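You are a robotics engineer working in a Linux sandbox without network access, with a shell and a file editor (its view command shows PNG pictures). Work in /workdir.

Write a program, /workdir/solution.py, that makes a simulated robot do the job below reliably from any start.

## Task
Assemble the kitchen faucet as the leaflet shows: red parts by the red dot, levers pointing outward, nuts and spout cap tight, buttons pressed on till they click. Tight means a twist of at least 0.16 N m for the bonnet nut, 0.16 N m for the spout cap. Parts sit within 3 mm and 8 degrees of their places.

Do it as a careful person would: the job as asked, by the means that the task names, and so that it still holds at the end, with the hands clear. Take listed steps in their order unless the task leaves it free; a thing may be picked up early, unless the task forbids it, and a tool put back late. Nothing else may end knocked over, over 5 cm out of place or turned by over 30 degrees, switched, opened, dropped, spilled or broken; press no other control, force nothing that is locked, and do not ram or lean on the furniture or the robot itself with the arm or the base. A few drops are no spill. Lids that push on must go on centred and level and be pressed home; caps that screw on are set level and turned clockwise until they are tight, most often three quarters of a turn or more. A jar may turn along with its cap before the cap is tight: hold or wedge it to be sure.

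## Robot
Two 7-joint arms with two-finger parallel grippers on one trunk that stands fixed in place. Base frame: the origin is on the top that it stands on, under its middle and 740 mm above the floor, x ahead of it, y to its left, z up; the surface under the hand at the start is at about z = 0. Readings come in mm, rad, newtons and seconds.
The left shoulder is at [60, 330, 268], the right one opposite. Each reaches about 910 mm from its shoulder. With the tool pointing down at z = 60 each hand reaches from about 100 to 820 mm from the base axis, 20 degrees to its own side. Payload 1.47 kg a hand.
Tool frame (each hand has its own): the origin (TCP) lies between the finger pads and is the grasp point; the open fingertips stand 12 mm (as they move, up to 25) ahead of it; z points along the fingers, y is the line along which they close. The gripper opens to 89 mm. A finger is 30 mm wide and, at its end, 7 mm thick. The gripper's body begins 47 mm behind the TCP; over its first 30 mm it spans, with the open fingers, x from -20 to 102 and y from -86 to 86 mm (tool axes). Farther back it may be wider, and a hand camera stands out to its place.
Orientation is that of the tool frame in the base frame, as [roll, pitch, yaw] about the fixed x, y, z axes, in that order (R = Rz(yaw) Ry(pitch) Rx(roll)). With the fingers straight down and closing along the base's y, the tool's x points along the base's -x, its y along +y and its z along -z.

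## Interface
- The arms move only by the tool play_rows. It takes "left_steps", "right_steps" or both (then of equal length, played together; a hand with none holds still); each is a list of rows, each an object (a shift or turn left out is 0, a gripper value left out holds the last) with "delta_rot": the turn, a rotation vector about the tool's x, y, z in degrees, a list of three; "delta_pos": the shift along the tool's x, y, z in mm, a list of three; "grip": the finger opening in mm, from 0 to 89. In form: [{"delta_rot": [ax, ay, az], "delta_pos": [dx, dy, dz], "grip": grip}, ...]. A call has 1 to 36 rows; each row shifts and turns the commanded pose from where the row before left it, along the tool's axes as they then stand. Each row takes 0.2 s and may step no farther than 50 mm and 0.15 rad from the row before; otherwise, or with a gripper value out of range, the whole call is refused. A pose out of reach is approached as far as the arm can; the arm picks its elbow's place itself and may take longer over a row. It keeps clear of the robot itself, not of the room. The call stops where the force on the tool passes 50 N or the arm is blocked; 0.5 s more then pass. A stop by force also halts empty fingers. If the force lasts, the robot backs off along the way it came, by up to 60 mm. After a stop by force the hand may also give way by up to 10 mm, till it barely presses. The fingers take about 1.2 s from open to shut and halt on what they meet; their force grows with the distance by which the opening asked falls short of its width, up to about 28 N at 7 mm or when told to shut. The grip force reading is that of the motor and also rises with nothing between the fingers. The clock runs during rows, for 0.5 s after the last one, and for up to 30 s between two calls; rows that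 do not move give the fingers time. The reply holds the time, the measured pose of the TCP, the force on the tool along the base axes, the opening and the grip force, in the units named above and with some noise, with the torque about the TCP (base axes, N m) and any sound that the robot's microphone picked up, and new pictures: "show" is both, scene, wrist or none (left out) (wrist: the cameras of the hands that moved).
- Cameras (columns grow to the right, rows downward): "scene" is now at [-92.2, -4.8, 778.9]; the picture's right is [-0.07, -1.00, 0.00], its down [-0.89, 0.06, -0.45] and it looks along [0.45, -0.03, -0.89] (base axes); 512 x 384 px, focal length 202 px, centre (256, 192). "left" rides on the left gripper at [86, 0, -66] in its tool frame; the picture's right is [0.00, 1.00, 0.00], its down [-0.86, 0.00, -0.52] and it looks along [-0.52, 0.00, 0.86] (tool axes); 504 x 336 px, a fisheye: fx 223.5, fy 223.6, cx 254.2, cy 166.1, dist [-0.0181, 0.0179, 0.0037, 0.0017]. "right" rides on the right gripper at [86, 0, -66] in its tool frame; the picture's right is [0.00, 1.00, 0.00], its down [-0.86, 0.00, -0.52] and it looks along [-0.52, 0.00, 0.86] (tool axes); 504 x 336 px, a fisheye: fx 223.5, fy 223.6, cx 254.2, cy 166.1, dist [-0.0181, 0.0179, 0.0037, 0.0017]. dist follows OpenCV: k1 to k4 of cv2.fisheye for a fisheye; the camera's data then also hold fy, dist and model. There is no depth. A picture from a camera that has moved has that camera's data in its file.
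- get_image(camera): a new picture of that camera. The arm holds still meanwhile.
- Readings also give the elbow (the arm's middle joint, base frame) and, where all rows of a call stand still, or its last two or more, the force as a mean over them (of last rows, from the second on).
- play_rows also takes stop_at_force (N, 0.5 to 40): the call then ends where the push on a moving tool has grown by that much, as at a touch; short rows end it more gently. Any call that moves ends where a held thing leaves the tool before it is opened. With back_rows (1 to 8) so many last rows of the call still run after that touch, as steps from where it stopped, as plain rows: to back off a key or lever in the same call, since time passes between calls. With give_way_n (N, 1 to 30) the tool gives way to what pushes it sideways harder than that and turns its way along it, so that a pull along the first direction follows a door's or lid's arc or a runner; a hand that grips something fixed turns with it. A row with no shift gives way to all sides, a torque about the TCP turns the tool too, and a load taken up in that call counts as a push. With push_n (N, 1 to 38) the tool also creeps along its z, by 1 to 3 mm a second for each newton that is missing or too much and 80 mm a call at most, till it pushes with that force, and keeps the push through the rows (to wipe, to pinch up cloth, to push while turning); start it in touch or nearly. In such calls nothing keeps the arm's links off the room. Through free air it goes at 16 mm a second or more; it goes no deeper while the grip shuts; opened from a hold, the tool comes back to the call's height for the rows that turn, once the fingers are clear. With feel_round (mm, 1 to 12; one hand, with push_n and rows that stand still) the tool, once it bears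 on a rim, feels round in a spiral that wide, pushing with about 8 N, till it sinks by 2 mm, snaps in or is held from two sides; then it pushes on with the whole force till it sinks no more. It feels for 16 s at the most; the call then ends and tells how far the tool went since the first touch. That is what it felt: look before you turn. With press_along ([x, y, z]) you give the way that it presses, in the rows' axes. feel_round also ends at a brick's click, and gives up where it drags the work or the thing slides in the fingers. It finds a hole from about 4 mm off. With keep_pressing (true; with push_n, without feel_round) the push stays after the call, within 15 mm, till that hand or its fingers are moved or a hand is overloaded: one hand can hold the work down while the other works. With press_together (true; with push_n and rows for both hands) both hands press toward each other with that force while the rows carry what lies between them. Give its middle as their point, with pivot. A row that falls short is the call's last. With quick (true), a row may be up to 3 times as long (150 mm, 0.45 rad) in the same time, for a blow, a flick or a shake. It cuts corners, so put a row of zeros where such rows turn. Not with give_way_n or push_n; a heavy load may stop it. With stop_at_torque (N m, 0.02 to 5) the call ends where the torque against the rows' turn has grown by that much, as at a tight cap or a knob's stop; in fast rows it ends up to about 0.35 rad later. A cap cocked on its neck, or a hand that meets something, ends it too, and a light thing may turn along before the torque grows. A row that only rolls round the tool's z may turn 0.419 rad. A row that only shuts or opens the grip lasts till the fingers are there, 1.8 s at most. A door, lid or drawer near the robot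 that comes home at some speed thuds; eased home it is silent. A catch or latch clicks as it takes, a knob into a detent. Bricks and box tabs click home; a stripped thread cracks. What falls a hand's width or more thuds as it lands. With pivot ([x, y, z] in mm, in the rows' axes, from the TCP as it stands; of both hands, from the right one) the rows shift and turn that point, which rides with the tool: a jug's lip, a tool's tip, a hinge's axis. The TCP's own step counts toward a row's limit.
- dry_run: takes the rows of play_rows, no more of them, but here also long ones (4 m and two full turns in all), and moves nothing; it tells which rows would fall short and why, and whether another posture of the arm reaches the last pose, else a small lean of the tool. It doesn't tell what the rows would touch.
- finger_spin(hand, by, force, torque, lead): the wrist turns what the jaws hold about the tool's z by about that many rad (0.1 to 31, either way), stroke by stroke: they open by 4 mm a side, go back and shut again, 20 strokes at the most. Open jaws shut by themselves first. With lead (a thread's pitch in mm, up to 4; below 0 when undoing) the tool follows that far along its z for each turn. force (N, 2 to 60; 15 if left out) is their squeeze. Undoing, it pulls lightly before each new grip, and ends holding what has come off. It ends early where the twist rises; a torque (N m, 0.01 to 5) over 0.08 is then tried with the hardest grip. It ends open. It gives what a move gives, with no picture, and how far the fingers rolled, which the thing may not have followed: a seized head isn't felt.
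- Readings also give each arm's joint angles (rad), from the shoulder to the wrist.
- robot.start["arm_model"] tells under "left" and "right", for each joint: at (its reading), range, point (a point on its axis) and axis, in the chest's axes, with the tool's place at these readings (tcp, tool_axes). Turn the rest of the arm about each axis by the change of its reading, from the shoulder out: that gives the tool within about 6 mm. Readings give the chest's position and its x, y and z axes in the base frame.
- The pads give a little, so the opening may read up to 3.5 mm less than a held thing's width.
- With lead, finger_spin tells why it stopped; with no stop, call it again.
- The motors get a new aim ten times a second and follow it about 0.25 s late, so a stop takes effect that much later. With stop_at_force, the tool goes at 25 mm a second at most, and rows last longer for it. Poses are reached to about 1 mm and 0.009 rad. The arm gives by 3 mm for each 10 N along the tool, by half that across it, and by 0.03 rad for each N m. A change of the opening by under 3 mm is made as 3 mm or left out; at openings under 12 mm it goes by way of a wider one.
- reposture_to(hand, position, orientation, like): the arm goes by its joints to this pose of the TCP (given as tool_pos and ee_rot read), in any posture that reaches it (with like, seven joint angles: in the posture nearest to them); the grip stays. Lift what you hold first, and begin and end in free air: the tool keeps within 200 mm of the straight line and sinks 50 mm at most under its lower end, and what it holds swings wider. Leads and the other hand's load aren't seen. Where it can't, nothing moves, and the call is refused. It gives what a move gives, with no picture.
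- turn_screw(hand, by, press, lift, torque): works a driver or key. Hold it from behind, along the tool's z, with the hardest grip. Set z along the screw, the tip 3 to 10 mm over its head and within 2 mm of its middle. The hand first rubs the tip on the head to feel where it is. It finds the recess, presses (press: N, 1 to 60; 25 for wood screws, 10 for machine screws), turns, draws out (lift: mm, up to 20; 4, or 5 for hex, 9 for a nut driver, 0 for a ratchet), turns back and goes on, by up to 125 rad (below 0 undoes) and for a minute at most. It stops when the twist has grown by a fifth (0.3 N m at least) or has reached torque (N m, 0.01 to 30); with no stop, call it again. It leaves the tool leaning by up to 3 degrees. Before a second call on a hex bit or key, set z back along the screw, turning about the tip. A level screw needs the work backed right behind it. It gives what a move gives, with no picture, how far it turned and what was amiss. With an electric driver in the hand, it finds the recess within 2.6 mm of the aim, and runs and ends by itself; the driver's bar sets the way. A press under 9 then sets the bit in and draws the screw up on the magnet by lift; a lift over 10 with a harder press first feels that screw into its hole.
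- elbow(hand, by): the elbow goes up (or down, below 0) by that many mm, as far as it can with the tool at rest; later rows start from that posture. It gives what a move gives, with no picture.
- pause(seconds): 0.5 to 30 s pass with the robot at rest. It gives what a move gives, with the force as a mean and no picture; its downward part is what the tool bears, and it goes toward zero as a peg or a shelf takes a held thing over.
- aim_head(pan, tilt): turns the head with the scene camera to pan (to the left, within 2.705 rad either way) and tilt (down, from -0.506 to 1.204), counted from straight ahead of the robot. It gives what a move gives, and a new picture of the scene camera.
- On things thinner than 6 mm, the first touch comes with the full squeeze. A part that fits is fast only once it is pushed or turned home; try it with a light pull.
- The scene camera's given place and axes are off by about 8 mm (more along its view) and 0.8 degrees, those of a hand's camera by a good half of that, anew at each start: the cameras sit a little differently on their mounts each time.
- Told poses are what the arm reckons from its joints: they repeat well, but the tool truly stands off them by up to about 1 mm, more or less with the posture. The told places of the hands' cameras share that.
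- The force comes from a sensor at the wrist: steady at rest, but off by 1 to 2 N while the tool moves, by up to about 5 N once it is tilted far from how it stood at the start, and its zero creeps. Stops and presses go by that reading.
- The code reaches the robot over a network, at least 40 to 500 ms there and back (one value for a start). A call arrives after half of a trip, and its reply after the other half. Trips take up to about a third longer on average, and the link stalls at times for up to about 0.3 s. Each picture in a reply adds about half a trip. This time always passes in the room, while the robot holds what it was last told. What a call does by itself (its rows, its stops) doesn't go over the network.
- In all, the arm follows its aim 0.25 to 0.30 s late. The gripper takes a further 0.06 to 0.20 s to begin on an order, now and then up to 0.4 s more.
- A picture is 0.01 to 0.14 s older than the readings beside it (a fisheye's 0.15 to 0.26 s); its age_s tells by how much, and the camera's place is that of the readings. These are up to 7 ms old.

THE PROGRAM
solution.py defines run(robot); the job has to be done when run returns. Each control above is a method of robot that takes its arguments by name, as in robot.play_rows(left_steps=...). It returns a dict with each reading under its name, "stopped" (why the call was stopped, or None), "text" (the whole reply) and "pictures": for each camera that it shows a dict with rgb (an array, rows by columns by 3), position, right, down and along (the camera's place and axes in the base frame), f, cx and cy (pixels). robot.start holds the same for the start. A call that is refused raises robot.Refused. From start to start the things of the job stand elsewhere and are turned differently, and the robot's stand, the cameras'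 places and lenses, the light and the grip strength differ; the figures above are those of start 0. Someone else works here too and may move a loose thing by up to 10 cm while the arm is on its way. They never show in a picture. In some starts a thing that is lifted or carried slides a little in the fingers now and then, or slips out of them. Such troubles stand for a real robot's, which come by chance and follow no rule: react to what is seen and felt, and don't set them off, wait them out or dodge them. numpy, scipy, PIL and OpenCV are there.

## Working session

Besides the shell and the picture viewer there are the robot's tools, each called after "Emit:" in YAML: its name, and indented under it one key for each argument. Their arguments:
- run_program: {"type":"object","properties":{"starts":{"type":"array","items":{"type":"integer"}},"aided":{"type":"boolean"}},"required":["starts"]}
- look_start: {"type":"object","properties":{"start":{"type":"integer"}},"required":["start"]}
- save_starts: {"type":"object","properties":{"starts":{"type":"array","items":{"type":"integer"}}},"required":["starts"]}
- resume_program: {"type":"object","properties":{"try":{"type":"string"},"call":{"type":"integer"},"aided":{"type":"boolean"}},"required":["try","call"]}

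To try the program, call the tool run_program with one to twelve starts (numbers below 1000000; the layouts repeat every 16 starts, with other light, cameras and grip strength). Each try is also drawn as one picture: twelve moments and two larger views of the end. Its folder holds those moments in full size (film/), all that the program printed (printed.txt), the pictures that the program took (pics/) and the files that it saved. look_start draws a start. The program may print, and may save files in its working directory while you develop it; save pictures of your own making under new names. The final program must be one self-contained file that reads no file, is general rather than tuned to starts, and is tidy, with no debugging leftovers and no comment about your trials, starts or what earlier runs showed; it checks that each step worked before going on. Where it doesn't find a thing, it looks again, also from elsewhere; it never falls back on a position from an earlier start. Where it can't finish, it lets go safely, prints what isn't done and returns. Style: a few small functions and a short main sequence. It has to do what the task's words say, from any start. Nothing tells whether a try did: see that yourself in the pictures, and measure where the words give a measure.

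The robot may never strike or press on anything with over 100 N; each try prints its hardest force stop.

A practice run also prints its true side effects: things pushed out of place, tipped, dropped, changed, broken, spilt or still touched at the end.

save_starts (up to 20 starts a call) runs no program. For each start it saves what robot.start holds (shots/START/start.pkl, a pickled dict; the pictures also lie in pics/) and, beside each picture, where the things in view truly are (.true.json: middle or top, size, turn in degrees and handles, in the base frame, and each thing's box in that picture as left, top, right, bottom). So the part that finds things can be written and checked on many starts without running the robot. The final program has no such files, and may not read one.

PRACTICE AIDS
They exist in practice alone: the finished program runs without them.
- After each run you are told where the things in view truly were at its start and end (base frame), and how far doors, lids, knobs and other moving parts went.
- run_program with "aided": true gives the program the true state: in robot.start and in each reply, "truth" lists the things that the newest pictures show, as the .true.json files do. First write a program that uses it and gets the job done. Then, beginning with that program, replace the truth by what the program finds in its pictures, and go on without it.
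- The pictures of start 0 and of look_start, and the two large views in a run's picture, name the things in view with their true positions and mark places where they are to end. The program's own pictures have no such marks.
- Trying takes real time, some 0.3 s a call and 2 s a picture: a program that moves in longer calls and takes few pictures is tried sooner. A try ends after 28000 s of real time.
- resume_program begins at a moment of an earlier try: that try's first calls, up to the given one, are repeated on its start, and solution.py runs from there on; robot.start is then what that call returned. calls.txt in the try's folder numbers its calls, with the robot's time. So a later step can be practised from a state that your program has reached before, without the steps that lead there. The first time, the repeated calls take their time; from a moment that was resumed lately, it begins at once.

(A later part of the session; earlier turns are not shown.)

Emit:
run_program:
  starts: [2000,2012,2013,2001,2007,2010]
  aided: true

```text
start 2000: the program ran to its end; ended at 1355 s after 659 calls; force stops 0; side effects: none; picture: runs/029_start2000/film.png
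truly, at the start (base frame, mm): hot cartridge middle [476.0, 135.0, 30.0], turned 133.0 degrees; bell cover middle [268.0, 302.0, 20.0], turned 67.0 degrees; lever handle middle [186.0, -110.0, 8.0], turned -4.0 degrees; cold cartridge middle [489.0, -53.0, 30.0], turned -104.0 degrees; bell cover middle [506.0, 253.0, 20.0], turned 169.0 degrees; lever handle middle [145.0, -169.0, 8.0], turned -169.0 degrees; spray diverter middle [419.0, 362.0, 14.0], turned -9.0 degrees; bearing ring middle [342.0, 343.0, 5.0], turned 91.0 degrees; swivel spout middle [375.0, -396.0, 29.0], turned 144.0 degrees; bonnet nut middle [173.0, 4.0, 8.0], turned -149.0 degrees; hot button middle [202.0, -262.0, 6.0], turned 75.0 degrees; bonnet nut middle [299.0, 65.0, 8.0], turned 24.0 degrees; cold button middle [178.0, -219.0, 6.0], turned -17.0 degrees; spout cap middle [339.0, -264.0, 16.0], turned 27.0 degrees; leaflet middle [654.0, -36.0, 133.0], turned -83.0 degrees
truly, at the end (base frame, mm): bell cover middle [400.0, -153.0, 82.0], turned 7.0 degrees; lever handle middle [400.0, 78.0, 110.0], turned 91.0 degrees; cold cartridge middle [400.0, -152.0, 93.0], turned -90.0 degrees; bell cover middle [401.0, 52.0, 82.0], turned 123.0 degrees; lever handle middle [400.0, -179.0, 110.0], turned -91.0 degrees; spray diverter middle [400.0, -50.0, 122.0], turned -54.0 degrees; bearing ring middle [401.0, -50.0, 67.0], turned 45.0 degrees; swivel spout middle [330.0, -50.0, 114.0], turned -91.0 degrees; hot button middle [400.0, 52.0, 125.0], turned 90.0 degrees; cold button middle [400.0, -152.0, 125.0], turned -46.0 degrees; spout cap middle [400.0, -50.0, 128.0], turned 151.0 degrees
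#266 the bell has slipped out
#486 the lever has slipped out
#659 cpu 280 mem 352 calls 659

start 2012: the program ran to its end; ended at 1384 s after 696 calls; force stops 0; side effects: none; picture: runs/029_start2012/film.png
truly, at the start (base frame, mm): hot cartridge middle [294.0, 249.0, 30.0], turned 63.0 degrees; bell cover middle [283.0, 133.0, 20.0], turned 44.0 degrees; lever handle middle [184.0, -306.0, 8.0], turned -66.0 degrees; cold cartridge middle [146.0, 179.0, 30.0], turned -77.0 degrees; bell cover middle [180.0, -169.0, 20.0], turned 92.0 degrees; lever handle middle [292.0, -594.0, 8.0], turned 87.0 degrees; spray diverter middle [463.0, -52.0, 14.0], turned 37.0 degrees; bearing ring middle [110.0, 51.0, 5.0], turned -8.0 degrees; swivel spout middle [444.0, -559.0, 29.0], turned -121.0 degrees; bonnet nut middle [259.0, -2.0, 8.0], turned -169.0 degrees; hot button middle [181.0, -481.0, 6.0], turned 117.0 degrees; bonnet nut middle [161.0, -18.0, 8.0], turned 71.0 degrees; cold button middle [231.0, -422.0, 6.0], turned 47.0 degrees; spout cap middle [295.0, -460.0, 16.0], turned -50.0 degrees; leaflet middle [597.0, -156.0, 133.0], turned -92.0 degrees
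truly, at the end (base frame, mm): hot cartridge middle [350.0, -98.0, 93.0], turned 90.0 degrees; bell cover middle [351.0, -302.0, 82.0], turned -16.0 degrees; lever handle middle [349.0, -72.0, 110.0], turned 90.0 degrees; cold cartridge middle [350.0, -302.0, 93.0], turned -90.0 degrees; bell cover middle [350.0, -98.0, 82.0], turned 90.0 degrees; lever handle middle [351.0, -329.0, 109.0], turned -90.0 degrees; spray diverter middle [351.0, -200.0, 122.0], turned 20.0 degrees; bearing ring middle [350.0, -200.0, 67.0], turned -56.0 degrees; swivel spout middle [280.0, -201.0, 114.0], turned -90.0 degrees; hot button middle [350.0, -98.0, 125.0], turned -179.0 degrees; cold button middle [350.0, -302.0, 125.0], turned 72.0 degrees; spout cap middle [350.0, -200.0, 128.0], turned 118.0 degrees
#553 the lever has slipped out
#696 cpu 264 mem 354 calls 696

start 2013: the program ran to its end; ended at 1547 s after 727 calls; force stops 0; side effects: none; picture: runs/029_start2013/film.png
truly, at the start (base frame, mm): hot cartridge middle [203.0, -112.0, 30.0], turned 114.0 degrees; bell cover middle [53.0, -101.0, 20.0], turned 134.0 degrees; lever handle middle [477.0, -439.0, 8.0], turned 0.0 degrees; cold cartridge middle [183.0, 314.0, 30.0], turned -27.0 degrees; bell cover middle [410.0, 167.0, 20.0], turned 103.0 degrees; lever handle middle [163.0, -246.0, 8.0], turned 41.0 degrees; spray diverter middle [405.0, -82.0, 14.0], turned -136.0 degrees; bearing ring middle [190.0, -56.0, 5.0], turned 78.0 degrees; swivel spout middle [338.0, -430.0, 55.0], turned -10.0 degrees; bonnet nut middle [86.0, 113.0, 8.0], turned 135.0 degrees; hot button middle [195.0, -343.0, 6.0], turned -12.0 degrees; bonnet nut middle [86.0, -5.0, 8.0], turned 111.0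 degrees; cold button middle [148.0, -143.0, 6.0], turned 65.0 degrees; spout cap middle [251.0, -314.0, 16.0], turned 51.0 degrees; leaflet middle [553.0, -137.0, 133.0], turned -85.0 degrees
truly, at the end (base frame, mm): hot cartridge middle [300.0, 2.0, 93.0], turned 89.0 degrees; bell cover middle [299.0, -202.0, 82.0], turned -151.0 degrees; lever handle middle [300.0, 29.0, 110.0], turned 89.0 degrees; cold cartridge middle [300.0, -202.0, 93.0], turned -91.0 degrees; bell cover middle [300.0, 2.0, 82.0], turned 58.0 degrees; lever handle middle [300.0, -229.0, 110.0], turned -91.0 degrees; spray diverter middle [300.0, -99.0, 122.0], turned -136.0 degrees; bearing ring middle [301.0, -101.0, 67.0], turned 121.0 degrees; swivel spout middle [230.0, -100.0, 114.0], turned -91.0 degrees; hot button middle [300.0, 2.0, 125.0], turned -31.0 degrees; bonnet nut middle [300.0, -202.0, 82.0], turned -123.0 degrees; cold button middle [300.0, -202.0, 125.0], turned 45.0 degrees; spout cap middle [300.0, -100.0, 128.0], turned -161.0 degrees
#424 the cap is not where it was
#727 cpu 318 mem 348 calls 727

start 2001: the program ran to its end; ended at 1059 s after 553 calls; force stops 0; side effects: none; picture: runs/029_start2001/film.png
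truly, at the start (base frame, mm): hot cartridge middle [310.0, -158.0, 30.0], turned -86.0 degrees; bell cover middle [242.0, 310.0, 20.0], turned -61.0 degrees; cold cartridge middle [246.0, 204.0, 30.0], turned -160.0 degrees; bell cover middle [205.0, -16.0, 20.0], turned 155.0 degrees; lever handle middle [312.0, -409.0, 8.0], turned -81.0 degrees; spray diverter middle [302.0, 197.0, 14.0], turned -35.0 degrees; bearing ring middle [343.0, 318.0, 5.0], turned 97.0 degrees; swivel spout middle [509.0, -385.0, 24.0], turned 174.0 degrees; bonnet nut middle [224.0, 112.0, 8.0], turned 129.0 degrees; hot button middle [132.0, -192.0, 6.0], turned -57.0 degrees; bonnet nut middle [67.0, 103.0, 8.0], turned -165.0 degrees; cold button middle [254.0, -146.0, 6.0], turned -179.0 degrees; spout cap middle [286.0, -259.0, 16.0], turned -167.0 degrees; leaflet middle [602.0, 8.0, 133.0], turned -81.0 degrees
truly, at the end (base frame, mm): bell cover middle [400.0, -152.0, 82.0], turned -120.0 degrees; lever handle middle [401.0, 78.0, 110.0], turned 89.0 degrees; cold cartridge middle [400.0, -152.0, 93.0], turned -90.0 degrees; bell cover middle [401.0, 53.0, 82.0], turned 140.0 degrees; lever handle middle [401.0, -179.0, 109.0], turned -90.0 degrees; spray diverter middle [401.0, -50.0, 122.0], turned -36.0 degrees; bearing ring middle [401.0, -51.0, 67.0], turned 55.0 degrees; swivel spout middle [330.0, -49.0, 114.0], turned -91.0 degrees; hot button middle [400.0, 52.0, 125.0], turned -72.0 degrees; cold button middle [400.0, -152.0, 125.0], turned -179.0 degrees; spout cap middle [400.0, -50.0, 128.0], turned -45.0 degrees
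#553 cpu 123 mem 350 calls 553

start 2007: the program ran to its end; ended at 1424 s after 683 calls; force stops 0; side effects: none; picture: runs/029_start2007/film.png
truly, at the start (base frame, mm): hot cartridge middle [332.0, 229.0, 30.0], turned -174.0 degrees; bell cover middle [587.0, 56.0, 20.0], turned -42.0 degrees; lever handle middle [298.0, -136.0, 8.0], turned 16.0 degrees; cold cartridge middle [328.0, -192.0, 30.0], turned 174.0 degrees; bell cover middle [327.0, 83.0, 20.0], turned 125.0 degrees; lever handle middle [136.0, -543.0, 8.0], turned 61.0 degrees; spray diverter middle [209.0, -94.0, 14.0], turned -171.0 degrees; bearing ring middle [228.0, 232.0, 5.0], turned -13.0 degrees; swivel spout middle [352.0, -511.0, 24.0], turned 171.0 degrees; bonnet nut middle [214.0, -14.0, 8.0], turned -122.0 degrees; hot button middle [299.0, -293.0, 6.0], turned -120.0 degrees; bonnet nut middle [189.0, 165.0, 8.0], turned -134.0 degrees; cold button middle [197.0, -149.0, 6.0], turned -83.0 degrees; spout cap middle [193.0, -237.0, 16.0], turned -6.0 degrees; leaflet middle [615.0, -252.0, 133.0], turned -90.0 degrees
truly, at the end (base frame, mm): hot cartridge middle [400.0, -48.0, 93.0], turned 90.0 degrees; bell cover middle [400.0, -252.0, 82.0], turned -73.0 degrees; lever handle middle [400.0, -21.0, 110.0], turned 91.0 degrees; bell cover middle [400.0, -48.0, 82.0], turned 124.0 degrees; lever handle middle [401.0, -278.0, 110.0], turned -90.0 degrees; bearing ring middle [401.0, -150.0, 67.0], turned -60.0 degrees; swivel spout middle [330.0, -149.0, 114.0], turned -91.0 degrees; hot button middle [400.0, -48.0, 125.0], turned -45.0 degrees; cold button middle [400.0, -252.0, 125.0], turned -99.0 degrees; spout cap middle [400.0,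 -150.0, 128.0], turned 103.0 degrees
#308 the fingers have no proper hold on the diverter
#683 cpu 288 mem 350 calls 683

start 2010: the program ran to its end; ended at 1577 s after 741 calls; force stops 0; side effects: none; picture: runs/029_start2010/film.png
truly, at the start (base frame, mm): hot cartridge middle [323.0, -130.0, 30.0], turned 80.0 degrees; bell cover middle [309.0, -55.0, 20.0], turned 62.0 degrees; lever handle middle [294.0, 27.0, 8.0], turned -174.0 degrees; cold cartridge middle [418.0, 144.0, 30.0], turned -128.0 degrees; bell cover middle [553.0, 231.0, 20.0], turned 38.0 degrees; lever handle middle [330.0, -372.0, 8.0], turned 5.0 degrees; spray diverter middle [177.0, 181.0, 14.0], turned -94.0 degrees; bearing ring middle [248.0, 318.0, 5.0], turned -69.0 degrees; swivel spout middle [345.0, -363.0, 24.0], turned 155.0 degrees; bonnet nut middle [251.0, 135.0, 8.0], turned -90.0 degrees; hot button middle [262.0, -393.0, 6.0], turned 153.0 degrees; bonnet nut middle [325.0, 222.0, 8.0], turned 151.0 degrees; cold button middle [249.0, -284.0, 6.0], turned -117.0 degrees; spout cap middle [296.0, -185.0, 16.0], turned 158.0 degrees; leaflet middle [639.0, -115.0, 133.0], turned -91.0 degrees
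truly, at the end (base frame, mm): bell cover middle [400.0, -152.0, 82.0], turned -179.0 degrees; lever handle middle [400.0, 78.0, 110.0], turned 89.0 degrees; cold cartridge middle [400.0, -152.0, 93.0], turned -91.0 degrees; bell cover middle [400.0, 52.0, 82.0], turned -6.0 degrees; lever handle middle [401.0, -179.0, 110.0], turned -89.0 degrees; spray diverter middle [400.0, -51.0, 122.0], turned -55.0 degrees; bearing ring middle [401.0, -51.0, 67.0], turned -123.0 degrees; swivel spout middle [330.0, -50.0, 114.0], turned -91.0 degrees; hot button middle [400.0, 52.0, 125.0], turned -163.0 degrees; cold button middle [400.0, -152.0, 125.0], turned -117.0 degrees; spout cap middle [400.0, -50.0, 128.0], turned -112.0 degrees
#247 the bell has slipped out
#503 the cap is not where it was
#602 the fingers did not get round the lever
#741 cpu 390 mem 349 calls 741
```

View /workdir/runs/029_start2000/film.png

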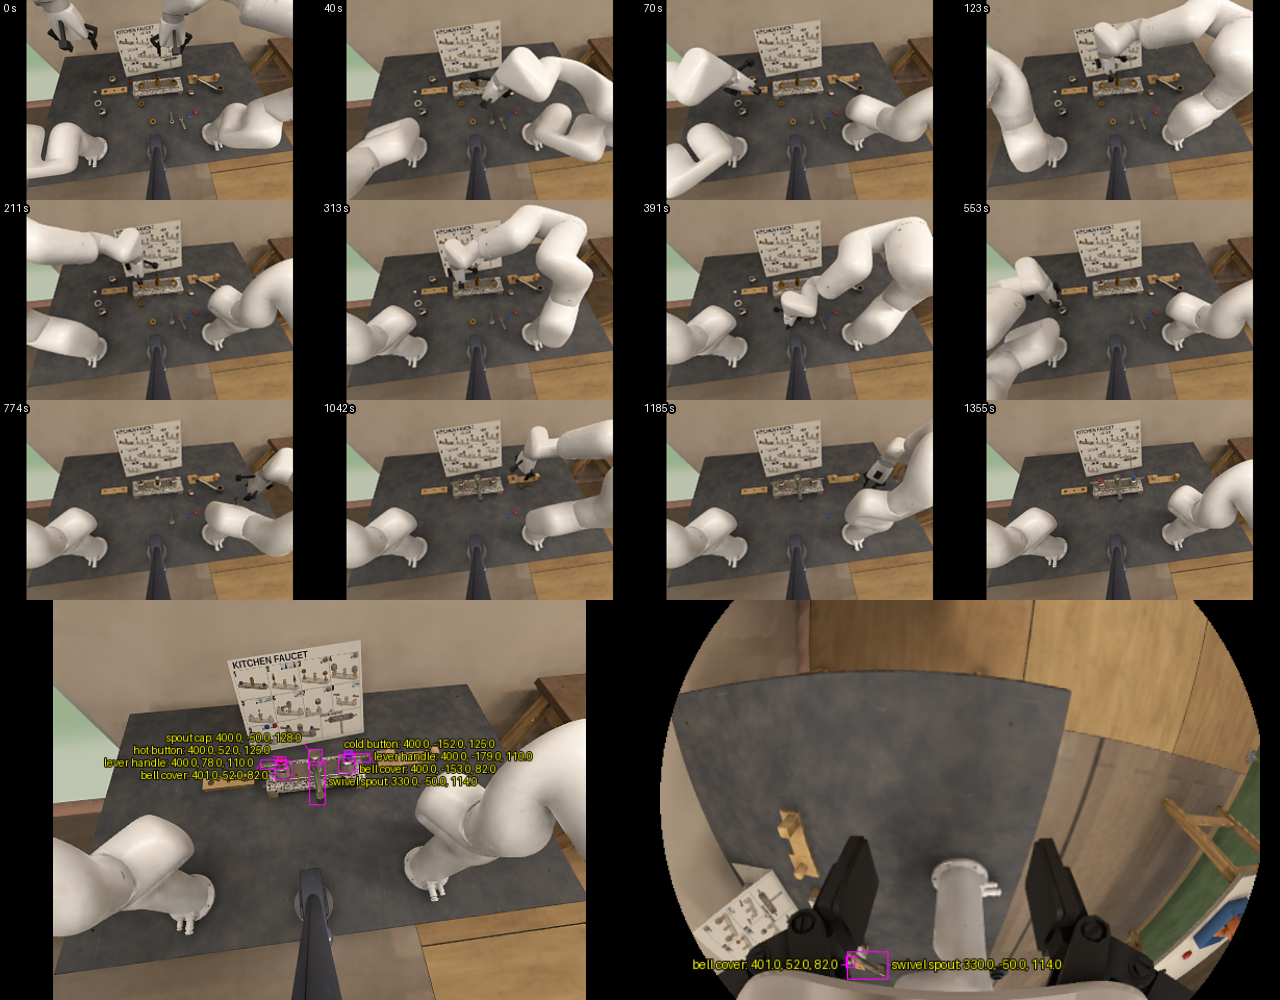

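```bash
cd /workdir; cat dev/lg dev/sm; dev/sm 029 2000 "#25[0-9] " "FIT bell after call 3" 200 | head -70
```

```text
#!/bin/bash
# usage: lg run start [grep -v pattern]
cat /workdir/runs/$1_start$2/log.txt | grep -v -E "survey>|>park|study_faucet>" | cut -c1-${3:-230}
#!/bin/bash
# usage: sm run start from-pattern to-pattern [width]
awk "/$3/{f=1} /$4/{if(f)exit} f" /workdir/runs/$1_start$2/log.txt | awk '/= search/{print; c=0; next} /^      /{if(c++<1)print; next} {print}' | grep -E "^(  =|      |!!|====|>>)|squeeze" | grep -v -E "unwind|find_fix|= fit |obstacle.*None|= aim" | sed -E 's/ \[[0-9.]+s\]//; s/ +/ /g' | cut -c1-${5:-200}
 = check_hold held [ 2.2 0.1 37.7] lean 0.0 moved [ 0.2 -0. 0.1 0. -0. 0. ] merit 0.55 bell at [400.1 52.2 156.2] yaw -45 lean 0 truth [401.0, 51.0, 156.0] yaw 122.0 tilt 0 err [-0.9 1.2 0.2]
 = lower True above goal [ 0.5 -0. -0.5]
 = inspect off seat [ 0.6 0. -0.3 0. 0. 0. ] merit 0.63 bell at [400.2 52.1 82. ] yaw 0 lean 0 truth [401.0, 52.0, 82.0] yaw 123.0 tilt 0 err [-0.8 0.1 -0. ]
>> fitted: bell
======== FIT bell after call 257
 = approach left square False handle 0 open 67.4 polar [ -7.6 213.3 43.8 1.3 9.9 172.6] part in tool [ 4.2 -0. 43.8] lean 10
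 = sight bell at [267.7 302.5 20. ] yaw 0 lean 0 truth [268.0, 302.0, 20.0] yaw 67.0 tilt 0 err [-0.3 0.5 -0. ] merit 0.53
#264 t=529 L close_on>squeeze>grip 1 p=[272.6 301.4 44.8] yaw=-15 F=[-0.3 0.3 -0.3] Tz=0.03 g=48.8 
!! the bell has slipped out
======== FIT bell after call 268
 = search bell [112.6 141.2] [432.6 461.2] views 4
 61 [0.65, 0.99] bell at [273.9 301.8 20. ] yaw -0 lean 0 truth [274.0, 302.0, 20.0] yaw 67.0 tilt 0 err [-0.1 -0.2 -0. ]
 = approach left square True handle 0 open 67.4 polar [ -7.5 215.8 38. -0. 0. 187.5] part in tool [ 0. -0. 38.] lean 0
 = sight bell at [273.8 301.7 20. ] yaw -0 lean 0 truth [274.0, 302.0, 20.0] yaw 67.0 tilt 0 err [-0.2 -0.3 -0. ] merit 0.56
#287 t=595 L close_on>squeeze>grip 1 p=[274.3 301.7 38.3] yaw=0 F=[-0.3 -0.1 -0.1] Tz=0.01 g=49.6 
 = check_hold held [-0.3 0.1 38. ] lean 0.0 moved [-0.2 -0.1 0. 0. 0. 0. ] merit 0.56 bell at [274.3 301.5 65.3] yaw 0 lean 0 truth [275.0, 301.0, 65.0] yaw 67.0 tilt 0 err [-0.7 0.5 0.3]
 = check_hold held [-0.3 0.1 38. ] lean 0.1 moved [ 0. -0. 0. 0. 0. -0.] merit 0.60 bell at [ 397.9 -152.4 156. ] yaw -60 lean 0 truth [398.0, -153.0, 156.0] yaw 7.0 tilt 0 err [-0.1 0.6 -0. ]
 = check_hold held [-0.3 0.1 37.9] lean 0.1 moved [-0. -0. 0. 0. 0.1 0. ] merit 0.61 bell at [ 399.8 -151.6 155.8] yaw -60 lean 0 truth [400.0, -152.0, 156.0] yaw 7.0 tilt 0 err [-0.2 0.4 -0.2]
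 = lower True above goal [ 0.1 -0.3 -0.1]
 = inspect off seat [-0. 0.1 -0.3 0. 0. 0. ] merit 0.67 bell at [ 399.6 -151.9 82. ] yaw 0 lean 0 truth [400.0, -153.0, 82.0] yaw 7.0 tilt 0 err [-0.4 1.1 -0. ]
>> fitted: bell
======== FIT diverter after call 301
 = approach left square True handle 0 open 37 polar [ 5.1 359.7 44.6 0. 0. 174.9] part in tool [ 0. 0. 44.6] lean 0
 = sight diverter at [418.2 362.2 13.5] yaw 0 lean 0 truth [419.0, 362.0, 14.0] yaw -9.0 tilt 0 err [-0.8 0.2 -0.5] merit 0.71
#308 t=629 L close_on>squeeze>grip 1 p=[418.8 362.3 44.5] yaw=0 F=[0.1 0.3 0.1] Tz=0.0 g=18.8 
 = check_hold held [-0. 0. 44.1] lean 0.0 moved [ 0.1 -0. -0. 0. -0. -0. ] merit 0.12 diverter at [417.2 362. 58.6] yaw 0 lean 0 truth [418.0, 362.0, 59.0] yaw -9.0 tilt 0 err [-0.8 -0. -0.4]
 = check_hold held [ 0. 0. 44.1] lean 0.0 moved [ 0.1 -0. -0. -0. -0. 0. ] merit -0.01 diverter at [400.2 -49.7 155.9] yaw -45 lean 1 truth [400.0, -50.0, 156.0] yaw -54.0 tilt 0 err [ 0.2 0.3 -0.1]
 = lower True above goal [ 0.3 -0.4 -0.3]
 = inspect off seat [-0.1 -0.2 -0.6 0. 0. 0. ] merit 0.58 diverter at [399.5 -50.2 121.2] yaw 0 lean 0 truth [400.0, -50.0, 122.0] yaw -54.0 tilt 0 err [-0.5 -0.2 -0.8]
>> fitted: diverter
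======== FIT ring after call 320
 = approach left square True handle 0 open 61.4 polar [ 2.8 281.7 25.8 0. 0. 177.2] part in tool [ 0. 0. 25.8] lean 0
 = sight ring at [341.1 343.4 4.6] yaw -0 lean 0 truth [342.0, 343.0, 5.0] yaw 91.0 tilt 0 err [-0.9 0.4 -0.4] merit 0.88
#327 t=658 L close_on>squeeze>grip 1 p=[341.6 343.4 25.3] yaw=0 F=[ 0.3 0.2 -0.2] Tz=0.01 g=42.8 
 = check_hold held [-0.1 0.1 25.3] lean 0.2 moved [-0. -0.1 0. 0. 0.2 -0. ] merit 0.69 ring at [340.6 343.4 49.4] yaw 0 lean 0 truth [341.0, 343.0, 49.0] yaw 91.0 tilt 0 err [-0.4 0.4 0.4]
 = check_hold held [-0.1 0.1 25.3] lean 0.3 moved [-0. -0. 0. -0. 0.1 -0. ] merit 0.61 ring at [399.3 -50.3 154.9] yaw -45 lean 0 truth [399.0, -51.0, 155.0] yaw 46.0 tilt 0 err [ 0.3 0.7 -0.1]
 = check_hold held [-0.1 0.2 25.3] lean 0.3 moved [-0. -0. -0. 0. 0. -0.] merit 0.60 ring at [400. -50.1 154.9] yaw -45 lean 1 truth [400.0, -51.0, 155.0] yaw 45.0 tilt 0 err [ 0. 0.9 -0.1]
 = lower True above goal [0.2 0.4 5.5]
 = inspect off seat [-0.2 0.5 -0.2 0. 0. -0. ] merit 0.60 ring at [399.4 -49.5 66.7] yaw 0 lean 0 truth [400.0, -50.0, 67.0] yaw 46.0 tilt 0 err [-0.6 0.5 -0.3]
>> fitted: ring
======== FIT spout after call 341
 = obstacle lever at [ 145.5 -168.8 7.7] yaw -170 lean 0 truth [145.0, -169.0, 8.0] yaw -169.0 tilt 0 err [ 0.5 0.2 -0.3]
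 = approach right square False handle 0 open 44 polar [ 56.2 208.1 32.1 0.3 20. 179.3] part in tool [ 3. -0. 33.] lean 20
 = sight lever at [ 145.2 -169.2 7.7] yaw -169 lean 0 truth [145.0, -169.0, 8.0] yaw -169.0 tilt 0 err [ 0.2 -0.2 -0.3] merit 0.75
#353 t=707 R close_on>squeeze>grip 1 p=[ 175.3 -156.8 32.2] yaw=56 F=[0. 0.8 0.7] Tz=0.02 g=26.0 
 = check_hold held [ 3.1 -0. 32.2] lean 20.0 moved [ 0.2 0.1 0.1 -0. -0. 0.2] merit 0.57 lever at [ 149.8 -161.5 51.6] yaw -169 lean 0 truth [149.0, -163.0, 51.0] yaw -168.0 tilt 0 err [0.8 1.5 0.6]
 = put_down lever at [ 238.4 -544.7 8.5] yaw 160 lean 0 truth [237.0, -545.0, 8.0] yaw 161.0 tilt 0 err [1.4 0.3 0.5] foot 0.8 polar [-46.3 304.4 32.2 -19. 6.5 250.9]
======== FIT spout after call 361
 = search lever [ 78.4 -704.7] [ 398.4 -384.7] views 4
 88 [0.77, 1.0] lever at [ 237.4 -545.6 7.7] yaw 161 lean 0 truth [237.0, -545.0, 8.0] yaw 161.0 tilt 0 err [ 0.4 -0.6 -0.3]
 = approach right square True handle 0 open 58.4 polar [-23.3 302.8 60.1 -14.1 6.3 167.7] part in tool [ 0. -0. 57.4] lean 0
 = sight spout at [ 374.2 -395.9 28. ] yaw 55 lean 15 truth [375.0, -396.0, 29.0] yaw 144.0 tilt 15 err [-0.8 0.1 -1. ] merit 0.74
#380 t=785 R close_on>squeeze>grip 1 p=[ 338.4 -449.5 61.4] yaw=-35 F=[-0.3 -0.6 -0.6] Tz=-0.03 g=40.1 
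 = check_hold held [ 0.1 -0. 57.7] lean 0.1 moved [ 0. -0.4 -0.1 0.1 -0. -0. ] merit 0.80 spout at [ 378.8 -391.8 72.3] yaw 56 lean 15 truth [380.0, -392.0, 74.0] yaw 144.0 tilt 15 err [-1.2 0.2 -1.7]
 = check_hold held [ 1.5 -0.1 57.8] lean 0.0 moved [ 0. -1.4 -0.1 -0.1 0. -0. ] merit 0.48 spout at [329.5 -48.1 191.8] yaw 180 lean 0 truth [330.0, -47.0, 188.0] yaw -92.0 tilt 3 err [-0.5 -1.1 3.8]
 = check_hold held [ 1.8 -0.1 57.9] lean 0.2 moved [ 0. -0.3 -0. -0.2 0. 0. ] merit 0.49 spout at [328.7 -49.6 191.9] yaw 180 lean 0 truth [329.0, -49.0, 188.0] yaw -92.0 tilt 3 err [-0.3 -0.6 3.9]
 = lower True above goal [-0. 0.5 0.9]
 = inspect off seat [-0.5 -0. 0.2 -0. 3.2 0.7] merit 0.60 spout at [327. -50.9 109.8] yaw -179 lean 3 truth [328.0, -51.0, 111.0] yaw -89.0 tilt 4 err [-1. 0.1 -1.2]
>> fitted: spout
 = swivel_spout None
======== FIT cap after call 402
 = approach right square True handle 0 open 58 polar [ 13.4 286.3 32.2 -0. 0. 196.8] part in tool [ 0. 0. 32.2] lean 0
 = sight cap at [ 338. -263.9 16. ] yaw 0 lean 0 truth [339.0, -264.0, 16.0] yaw 27.0 tilt 0 err [-1. 0.1 -0. ] merit 0.73
#409 t=848 R close_on>squeeze>grip 1 p=[ 339.5 -263.1 31.9] yaw=30 F=[-0.5 -0.2 -0.4] Tz=0.0 g=40.1 
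 = check_hold held [-1.7 -0.1 32. ] lean 0.1 moved [-0.5 -0.2 0.1 -0. 0.1 -0. ] merit 0.60 cap at [ 337.7 -264.2 60.3] yaw 1 lean 1 truth [339.0, -264.0, 61.0] yaw 27.0 tilt 0 err [-1.3 -0.2 -0.7]
 = check_hold held [-1.5 -0.1 32. ] lean 0.2 moved [ 0.1 0.1 -0. -0.1 0.1 -0. ] merit 0.44 cap at [400.7 -49.8 165.5] yaw 120 lean 0 truth [401.0, -50.0, 166.0] yaw 147.0 tilt 0 err [-0.3 0.2 -0.5]
 = check_hold held [-1.5 -0.1 32. ] lean 0.3 moved [-0. 0. 0. -0.1 0.1 0. ] merit 0.44 cap at [399.4 -49.7 166.1] yaw 120 lean 1 truth [400.0, -50.0, 167.0] yaw 147.0 tilt 0 err [-0.6 0.3 -0.9]
 = lower True above goal [-0.1 -0.2 -0.1]
#424 t=873 R close_on>squeeze>grip 1 p=[400.2 -50.2 147. ] yaw=145 F=[1.2 1. 0.1] Tz=0.0 g=40.1 
#429 t=884 R close_on>squeeze>grip 1 p=[399.9 -49.9 146.1] yaw=144 F=[ 0.3 -0.1 -0.2] Tz=0.0 g=39.5 
```

```bash
cd /workdir; dev/sm 029 2007 "FIT diverter" "FIT ring" 220; echo; dev/sm 029 2010 "FIT lever" "FIT red button" 220
```

```text
======== FIT diverter after call 301
 = approach right square True handle 0 open 37 polar [ 57.8 278.3 44.6 -0. 0. 182.3] part in tool [ 0. 0. 44.6] lean 0
 = sight diverter at [207.9 -95.2 13.5] yaw 0 lean 0 truth [209.0, -94.0, 14.0] yaw -171.0 tilt 0 err [-1.1 -1.2 -0.5] merit 0.66
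#308 t=607 R close_on>squeeze>grip 1 p=[208.3 -94.9 44.6] yaw=60 F=[-0.3 -0.1 0.1] Tz=0.0 g=5.6 
!! the fingers have no proper hold on the diverter
======== FIT diverter after call 310
 = search diverter [ 47.9 -255.2] [367.9 64.8] views 4
 24 [0.67, 0.95] diverter at [279.6 -46.5 8.7] yaw -56 lean 82 truth [280.0, -46.0, 8.0] yaw 150.0 tilt 78 err [-0.4 -0.5 0.7]
 = approach left square False handle 0 open 37 polar [-61.4 432.3 34.4 21.2 -8. 100.4] part in tool [-14. -0. 34.9] lean 60
 = sight diverter at [278.7 -46.8 9.3] yaw -56 lean 81 truth [280.0, -46.0, 8.0] yaw 150.0 tilt 78 err [-1.3 -0.8 1.3] merit 0.61
#331 t=675 L close_on>squeeze>grip 1 p=[266.3 -50.7 35. ] yaw=-140 F=[-0.1 -0.6 -0.1] Tz=0.05 g=18.8 
 = check_hold held [-14.8 0. 35.1] lean 60.0 moved [-0.1 0.3 -0.5 -0. -0. -0. ] merit 0.45 diverter at [269.5 -48.3 52.9] yaw -56 lean 81 truth [271.0, -48.0, 51.0] yaw 149.0 tilt 78 err [-1.5 -0.3 1.9]
 = put_down diverter at [234.6 26.1 15. ] yaw -30 lean 0 truth [234.0, 25.0, 14.0] yaw -141.0 tilt 2 err [0.6 1.1 1. ] foot 1.4 polar [-57.4 334.6 31.9 -44. -40.6 133. ]
======== FIT diverter after call 339
 = search diverter [ 74.6 -133.9] [394.6 186.1] views 4
 28 [0.83, 0.85] diverter at [233.6 23.3 13.5] yaw -0 lean 0 truth [234.0, 25.0, 14.0] yaw -141.0 tilt 0 err [-0.4 -1.7 -0.5]
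 = approach right square True handle 0 open 37 polar [ 63.8 393.6 44.6 -0. 0. 191.2] part in tool [ 0. 0. 44.6] lean 0
 = sight diverter at [233.3 23. 13.5] yaw -0 lean 0 truth [234.0, 25.0, 14.0] yaw -141.0 tilt 0 err [-0.7 -2. -0.5] merit 0.69
#361 t=752 R close_on>squeeze>grip 1 p=[233.8 23.5 44.6] yaw=75 F=[-0.2 0. 0.3] Tz=0.0 g=18.8 
 = check_hold held [-0.4 -0. 45.9] lean 4.2 moved [-0.1 -0.4 -1.4 4.1 -1.1 -0. ] merit 0.49 diverter at [232.3 22. 57. ] yaw 0 lean 4 truth [234.0, 25.0, 59.0] yaw -141.0 tilt 0 err [-1.7 -3. -2. ]
 = check_hold held [-0.4 0. 45.9] lean 4.3 moved [ 0. -0. 0. 0. -0. -0.] merit 0.29 diverter at [ 400.2 -150.7 156.6] yaw -45 lean 0 truth [403.0, -149.0, 158.0] yaw 174.0 tilt 4 err [-2.8 -1.7 -1.4]
 = check_hold held [-0.4 0. 45.9] lean 4.3 moved [ 0. -0. 0. 0. -0. -0.] merit 0.28 diverter at [ 399.2 -151.6 156.7] yaw -45 lean 0 truth [402.0, -150.0, 158.0] yaw 173.0 tilt 4 err [-2.8 -1.6 -1.3]
 = check_hold held [-0.5 0. 45.9] lean 4.3 moved [ 0. -0. 0. 0. -0. -0.] merit 0.27 diverter at [ 399.6 -150.7 157.7] yaw -45 lean 0 truth [402.0, -149.0, 159.0] yaw 174.0 tilt 4 err [-2.4 -1.7 -1.3]
 = lower True above goal [-3. -1. -1.9]
 = inspect off seat [-0.4 0.6 0.2 0. 0. 0. ] merit 0.74 diverter at [ 398.9 -150.1 122. ] yaw -0 lean 0 truth [399.0, -149.0, 122.0] yaw 173.0 tilt 0 err [-0.1 -1.1 -0. ]
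>> fitted: diverter

======== FIT lever after call 573
 = approach right square True handle 0 open 35 polar [ 55.3 439.8 27.2 -0. -0. 296. ] part in tool [-10.5 -0. 27.2] lean 0
 = sight lever at [294.9 28.1 7.7] yaw -173 lean 0 truth [294.0, 27.0, 8.0] yaw -174.0 tilt 0 err [ 0.9 1.1 -0.3] merit 0.73
#580 t=1264 R close_on>squeeze>grip 1 p=[310. 32.1 28.1] yaw=172 F=[ 0.8 -0.4 0.9] Tz=-0.02 g=25.5 
 = check_hold held [-10.5 -0.2 28.1] lean 0.1 moved [ 0.3 0.2 0. 0. 0.1 -1.5] merit 0.44 lever at [294.7 28.6 52.4] yaw -175 lean 1 truth [294.0, 28.0, 53.0] yaw -175.0 tilt 0 err [ 0.7 0.6 -0.6]
 = check_hold held [-10.9 -0.2 28.1] lean 0.0 moved [-0.4 0.1 0. -0. -0. -0.2] merit 0.62 lever at [401.2 77.3 148.8] yaw 90 lean 0 truth [401.0, 77.0, 149.0] yaw 89.0 tilt 0 err [ 0.2 0.3 -0.2]
 = check_hold held [-10.9 -0.2 28.1] lean 0.0 moved [-0.1 0. -0. -0. -0.1 -0.1] merit 0.63 lever at [401. 78.6 149.3] yaw 90 lean 1 truth [401.0, 79.0, 149.0] yaw 90.0 tilt 0 err [ 0. -0.4 0.3]
 = lower True above goal [-0.5 -0.4 -0.2]
 = inspect off seat [-0.5 0.2 0. 0. 1.5 -1.1] merit 0.65 lever at [401.2 77.9 109.2] yaw 89 lean 2 truth [400.0, 78.0, 109.0] yaw 90.0 tilt 4 err [ 1.2 -0.1 0.2]
>> fitted: lever
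======== FIT lever after call 594
 = approach right square True handle 0 open 44 polar [-10. 249.3 27.2 -0. 0. 245.4] part in tool [-1.5 0. 27.2] lean 0
 = sight lever at [ 304.8 -400.5 7.7] yaw -90 lean 0 truth [330.0, -372.0, 8.0] yaw 5.0 tilt 0 err [-25.2 -28.5 -0.3] merit 0.39
!! the fingers did not get round the lever
======== FIT lever after call 603
 = search lever [ 144.8 -560.5] [ 464.8 -240.5] views 4
 91 [0.78, 1.0] lever at [ 326.9 -370.6 7.7] yaw 5 lean 0 truth [327.0, -370.0, 8.0] yaw 5.0 tilt 0 err [-0.1 -0.6 -0.3]
 = approach right square True handle 0 open 44 polar [-10.1 244.9 27.2 -0. 0. 210.3] part in tool [ 0. 0. 27.2] lean 0
 = sight lever at [ 327.3 -370.9 7.7] yaw 4 lean 0 truth [327.0, -370.0, 8.0] yaw 5.0 tilt 0 err [ 0.3 -0.9 -0.3] merit 0.78
#622 t=1362 R close_on>squeeze>grip 1 p=[ 301.3 -374.6 26.9] yaw=19 F=[1.4 0.3 0.9] Tz=-0.01 g=25.5 
 = check_hold held [ 0.1 0. 27.1] lean 0.1 moved [ 0.5 0.1 -0. -0. 0.1 0.8] merit 0.54 lever at [ 327.5 -371.4 51.8] yaw 5 lean 0 truth [328.0, -371.0, 52.0] yaw 7.0 tilt 0 err [-0.5 -0.4 -0.2]
 = check_hold held [ 0.3 0.1 27.2] lean 0.1 moved [ 0.2 0. -0. -0. 0. 0.3] merit 0.54 lever at [ 400.5 -177.7 149.2] yaw -89 lean 0 truth [401.0, -179.0, 150.0] yaw -88.0 tilt 0 err [-0.5 1.3 -0.8]
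 = lower True above goal [-0.1 0.1 -0.3]
 = inspect off seat [ 0.3 0.1 0.2 0. 2.6 -0.2] merit 0.54 lever at [ 400.9 -178.2 108.9] yaw -90 lean 3 truth [400.0, -179.0, 109.0] yaw -89.0 tilt 4 err [ 0.9 0.8 -0.1]
>> fitted: lever
```

```bash
cd /workdir; dev/sm 029 2012 "FIT lever" "FIT red button" 220 | head -60; echo; dev/sm 029 2010 "#23[0-9] " "FIT diverter" 220
```

```text
======== FIT lever after call 517
 = approach right square True handle 0 open 44 polar [ 64. 295. 27.2 0. -0. 70.9] part in tool [ 0. 0. 27.2] lean 0
 = sight lever at [201.5 -86.5 7.7] yaw -61 lean 0 truth [202.0, -87.0, 8.0] yaw -60.0 tilt 0 err [-0.5 0.5 -0.3] merit 0.70
#524 t=1065 R close_on>squeeze>grip 1 p=[188.1 -64.3 26.1] yaw=-46 F=[-0.6 0. 0.9] Tz=0.0 g=25.5 
 = check_hold held [ 0.5 0. 26.3] lean 0.0 moved [ 0. -0. 0. 0. -0. -0.2] merit 0.58 lever at [201.4 -86.7 53.2] yaw -61 lean 0 truth [202.0, -87.0, 54.0] yaw -60.0 tilt 0 err [-0.6 0.3 -0.8]
 = check_hold held [ 0.4 0. 26.3] lean 0.0 moved [-0. -0. 0. -0. 0. 0.1] merit 0.41 lever at [350.8 -72.9 149.5] yaw 90 lean 0 truth [350.0, -73.0, 150.0] yaw 91.0 tilt 0 err [ 0.8 0.1 -0.5]
 = check_hold held [ 1.3 0. 25.6] lean 0.6 moved [ 0.8 0.2 0.7 0.2 -0.6 1.3] merit 0.51 lever at [349.5 -70.4 148.8] yaw 91 lean 1 truth [350.0, -72.0, 148.0] yaw 91.0 tilt 0 err [-0.5 1.6 0.8]
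 = check_hold held [ 1.2 0. 25.6] lean 0.6 moved [-0. -0. 0. -0. 0. 0.] merit 0.54 lever at [350. -70.9 148.1] yaw 90 lean 0 truth [350.0, -72.0, 148.0] yaw 90.0 tilt 1 err [0. 1.1 0.1]
 = check_hold held [ 1.2 0. 25.6] lean 0.7 moved [-0.1 -0. 0. 0. -0. 0.1] merit 0.51 lever at [351. -71.5 148.8] yaw 90 lean 0 truth [351.0, -73.0, 148.0] yaw 90.0 tilt 0 err [-0. 1.5 0.8]
 = lower True above goal [-1.3 0.3 0.2]
 = inspect off seat [ 0.2 0.5 0.1 -0. 2.5 0.2] merit 0.44 lever at [349.9 -71.4 108.9] yaw 90 lean 2 truth [349.0, -72.0, 109.0] yaw 90.0 tilt 7 err [ 0.9 0.6 -0.1]
>> fitted: lever
======== FIT lever after call 544
 = approach right square True handle 0 open 44 polar [-51.6 370.8 27.2 0. 0. 109.1] part in tool [-1.5 0. 27.2] lean 0
 = sight lever at [ 292.5 -593.3 7.7] yaw 87 lean 0 truth [292.0, -594.0, 8.0] yaw 87.0 tilt 0 err [ 0.5 0.7 -0.3] merit 0.65
#551 t=1110 R close_on>squeeze>grip 1 p=[ 288.9 -620.8 28. ] yaw=-123 F=[-0.6 0.1 0.8] Tz=-0.01 g=26.0 
!! the lever has slipped out
======== FIT lever after call 555
 = search lever [ 132.1 -753.1] [ 452.1 -433.1] views 4
 87 [0.75, 1.0] lever at [ 291.8 -589.4 7.7] yaw 80 lean 0 truth [291.0, -590.0, 8.0] yaw 80.0 tilt 0 err [ 0.8 0.6 -0.3]
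 = approach right square True handle 0 open 44 polar [-51.4 364.5 27.2 0. 0. 146.6] part in tool [ 0. -0. 27.2] lean 0
 = sight lever at [ 291.7 -589.5 7.7] yaw 80 lean 0 truth [291.0, -590.0, 8.0] yaw 80.0 tilt 0 err [ 0.7 0.5 -0.3] merit 0.77
#574 t=1178 R close_on>squeeze>grip 1 p=[ 286.1 -615.5 27.9] yaw=-85 F=[-0.6 0.2 0.6] Tz=0.0 g=25.5 
 = check_hold held [-0. 0. 27.9] lean 0.0 moved [-0.1 -0. -0. 0. -0. -0.6] merit 0.66 lever at [ 290.7 -589.5 52.8] yaw 80 lean 1 truth [291.0, -590.0, 53.0] yaw 79.0 tilt 0 err [-0.3 0.5 -0.2]
 = check_hold held [ 0. 0. 27.9] lean 0.0 moved [-0. 0. -0. 0. -0. -0.4] merit 0.53 lever at [ 350.4 -327.3 148.1] yaw -91 lean 0 truth [350.0, -329.0, 148.0] yaw -91.0 tilt 0 err [0.4 1.7 0.1]
 = lower True above goal [ 0.7 0.4 -0.2]
 = inspect off seat [ 0.1 0.7 0.7 -0. 7.2 0.7] merit 0.69 lever at [ 351.2 -328.6 107.2] yaw -89 lean 7 truth [351.0, -329.0, 108.0] yaw -90.0 tilt 7 err [ 0.2 0.4 -0.8]
>> fitted: lever

 = press height -0.7
 = inspect off seat [ 0.1 -0.1 -0.4 0. 0. -1.3] merit 0.64 nut at [ 401. -151.8 82.4] yaw -1 lean 0 truth [400.0, -152.0, 83.0] yaw 177.0 tilt 0 err [ 1. 0.2 -0.6]
>> fitted: nut
======== FIT bell after call 235
 = approach left square True handle 0 open 67.4 polar [-57. 458.6 38. 0. -0. 71.8] part in tool [ 0. -0. 38.] lean 0
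 = sight bell at [310. -54.8 20. ] yaw -0 lean 0 truth [309.0, -55.0, 20.0] yaw 62.0 tilt 0 err [ 1. 0.2 -0. ] merit 0.69
#242 t=494 L close_on>squeeze>grip 1 p=[310. -54.8 37.3] yaw=-165 F=[0.2 0.5 0.6] Tz=0.01 g=48.8 
 = check_hold held [ 0.2 0.1 37.1] lean 0.0 moved [ 0.2 0.1 0. 0. -0. 0. ] merit 0.39 bell at [310.2 -54.8 65.1] yaw -0 lean 1 truth [309.0, -55.0, 65.0] yaw 62.0 tilt 0 err [1.2 0.2 0.1]
!! the bell has slipped out
======== FIT bell after call 249
 = search bell [ 155.1 -210.2] [475.1 109.8] views 4
 74 [0.72, 1.0] bell at [ 308.5 -150.6 20.1] yaw 0 lean 174 truth [308.0, -149.0, 20.0] yaw -67.0 tilt 180 err [ 0.5 -1.6 0.1]
 = approach right square False handle 1 open 68.5 polar [ 36.1 312.9 51.9 -0.4 13.9 155.6] part in tool [-1.6 -0. 11.1] lean 170
 = sight bell at [ 309.6 -150.6 20.5] yaw -3 lean 175 truth [308.0, -149.0, 20.0] yaw -67.0 tilt 180 err [ 1.6 -1.6 0.5] merit 0.66
#270 t=576 R close_on>squeeze>grip 1 p=[ 312.5 -147.4 50.5] yaw=11 F=[1.2 0.6 0.2] Tz=-0.02 g=49.9 
 = check_hold held [-0.7 -0. 10. ] lean 169.9 moved [ 0.4 -0.1 0.1 0. 0.1 0. ] merit 0.48 bell at [ 314.7 -146.1 66. ] yaw -3 lean 176 truth [312.0, -146.0, 65.0] yaw -66.0 tilt 179 err [ 2.7 -0.1 1. ]
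 = put_down bell at [ 240.5 -542.8 27.3] yaw 49 lean 112 truth [240.0, -542.0, 26.0] yaw 2.0 tilt 109 err [ 0.5 -0.8 1.3] foot 0.6 polar [-53.3 298.3 40.7 38.5 43.1 318.1]
======== FIT bell after call 278
 = search bell [ 80.5 -702.8] [ 400.5 -382.8] views 4
 38 [0.55, 1.0] bell at [ 241.4 -543.8 25.6] yaw -180 lean 111 truth [242.0, -543.0, 26.0] yaw 2.0 tilt 108 err [-0.6 -0.8 -0.4]
 = approach left square True handle 0 open 67.4 polar [-11.2 503.6 38. -0. 0. 191. ] part in tool [ 0. -0. 38.] lean 0
 = sight bell at [554. 231.6 20. ] yaw -0 lean 0 truth [553.0, 231.0, 20.0] yaw 38.0 tilt 0 err [ 1. 0.6 -0. ] merit 0.51
#299 t=666 L close_on>squeeze>grip 1 p=[553.3 231.2 38.3] yaw=-0 F=[-0.5 0.5 0.7] Tz=0.0 g=49.3 
 = check_hold held [ 0.2 -0. 36.8] lean 3.0 moved [0.1 0. 1.6 0. 3. 0. ] merit 0.73 bell at [554.6 232.2 66.3] yaw -0 lean 3 truth [553.0, 232.0, 65.0] yaw 38.0 tilt 0 err [1.6 0.2 1.3]
 = check_hold held [ 0.4 0.1 36.8] lean 2.9 moved [ 0.2 -0.1 0. 0. -0.1 -0. ] merit 0.64 bell at [401.6 51.3 156.5] yaw -45 lean 1 truth [400.0, 52.0, 155.0] yaw -6.0 tilt 3 err [ 1.6 -0.7 1.5]
 = check_hold held [ 0.4 0.2 36.8] lean 2.8 moved [ 0. -0.1 0. 0. -0.1 -0. ] merit 0.64 bell at [401.4 52.1 156.1] yaw -45 lean 0 truth [400.0, 53.0, 154.0] yaw -7.0 tilt 2 err [ 1.4 -0.9 2.1]
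 = lower True above goal [ 0.1 -0.3 0.5]
 = inspect off seat [-0.1 0.3 -0.1 0. 0. 0. ] merit 0.57 bell at [400.8 52.6 82.2] yaw 0 lean 0 truth [400.0, 52.0, 82.0] yaw -6.0 tilt 0 err [0.8 0.6 0.2]
>> fitted: bell
======== FIT bell after call 313
 = approach right square False handle 1 open 68.5 polar [-49. 291.7 46.6 -55. -18.6 141.9] part in tool [-4.2 -0. 20.8] lean 60
 = sight bell at [ 242.1 -544. 25.2] yaw -178 lean 110 truth [242.0, -543.0, 26.0] yaw 2.0 tilt 108 err [ 0.1 -1. -0.8] merit 0.52
#325 t=716 R close_on>squeeze>grip 1 p=[ 249.7 -549.9 47. ] yaw=-74 F=[0.7 1.5 0.3] Tz=-0.07 g=50.8 
 = check_hold held [-4. 0. 21.1] lean 59.9 moved [ 0. -0.1 0.1 -0. -0. -0. ] merit 0.39 bell at [ 250.5 -525.7 59.5] yaw -179 lean 110 truth [250.0, -525.0, 60.0] yaw 2.0 tilt 108 err [ 0.5 -0.7 -0.5]
 = put_down bell at [ 237.8 -545.8 30.1] yaw -106 lean 32 truth [238.0, -546.0, 31.0] yaw 72.0 tilt 30 err [-0.2 0.2 -0.9] foot -0.3 polar [-46.4 292.2 29.9 -23.1 15.9 236.4]
======== FIT bell after call 333
 = search bell [ 77.8 -705.8] [ 397.8 -385.8] views 4
 63 [0.68, 0.99] bell at [ 265.5 -532.9 20. ] yaw -0 lean 0 truth [265.0, -533.0, 20.0] yaw 91.0 tilt 0 err [ 0.5 0.1 -0. ]
 = approach right square True handle 0 open 67.4 polar [-44.6 288.8 38. 0. 0. 164.6] part in tool [ 0. -0. 38.] lean 0
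 = sight bell at [ 265.7 -533.2 20. ] yaw -0 lean 0 truth [265.0, -533.0, 20.0] yaw 91.0 tilt 0 err [ 0.7 -0.2 -0. ] merit 0.64
#352 t=794 R close_on>squeeze>grip 1 p=[ 265.6 -534.1 37.9] yaw=-60 F=[0.6 0. 0.6] Tz=-0.02 g=49.9 
 = check_hold held [-0.1 0.1 37.2] lean 0.1 moved [-0.1 -0.2 0. 0.1 0.1 0. ] merit 0.63 bell at [ 265.1 -533.5 65.7] yaw -0 lean 0 truth [265.0, -533.0, 65.0] yaw 91.0 tilt 0 err [ 0.1 -0.5 0.7]
 = check_hold held [-0.1 0.2 37.2] lean 0.3 moved [-0.1 -0.1 0. 0.1 0.1 0. ] merit 0.60 bell at [ 399.8 -151.8 155.5] yaw 90 lean 0 truth [399.0, -153.0, 155.0] yaw -179.0 tilt 0 err [0.8 1.2 0.5]
 = check_hold held [-0.1 0.3 37.2] lean 0.5 moved [-0.1 -0. -0. 0.2 0.1 -0. ] merit 0.61 bell at [ 401. -151.2 155.1] yaw 90 lean 1 truth [400.0, -152.0, 154.0] yaw -179.0 tilt 0 err [1. 0.8 1.1]
 = check_hold held [-0.2 0.3 37.2] lean 0.6 moved [-0.1 0. -0. 0.1 0.1 -0. ] merit 0.60 bell at [ 401.1 -152.3 156. ] yaw 90 lean 1 truth [400.0, -153.0, 155.0] yaw -179.0 tilt 0 err [1.1 0.7 1. ]
 = lower True above goal [0.2 0.3 0.7]
 = inspect off seat [-0.5 -0. 0.1 0. 0. -0. ] merit 0.67 bell at [ 400.5 -151.7 82.4] yaw 0 lean 0 truth [400.0, -152.0, 82.0] yaw -179.0 tilt 0 err [0.5 0.3 0.4]
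>> fitted: bell
```

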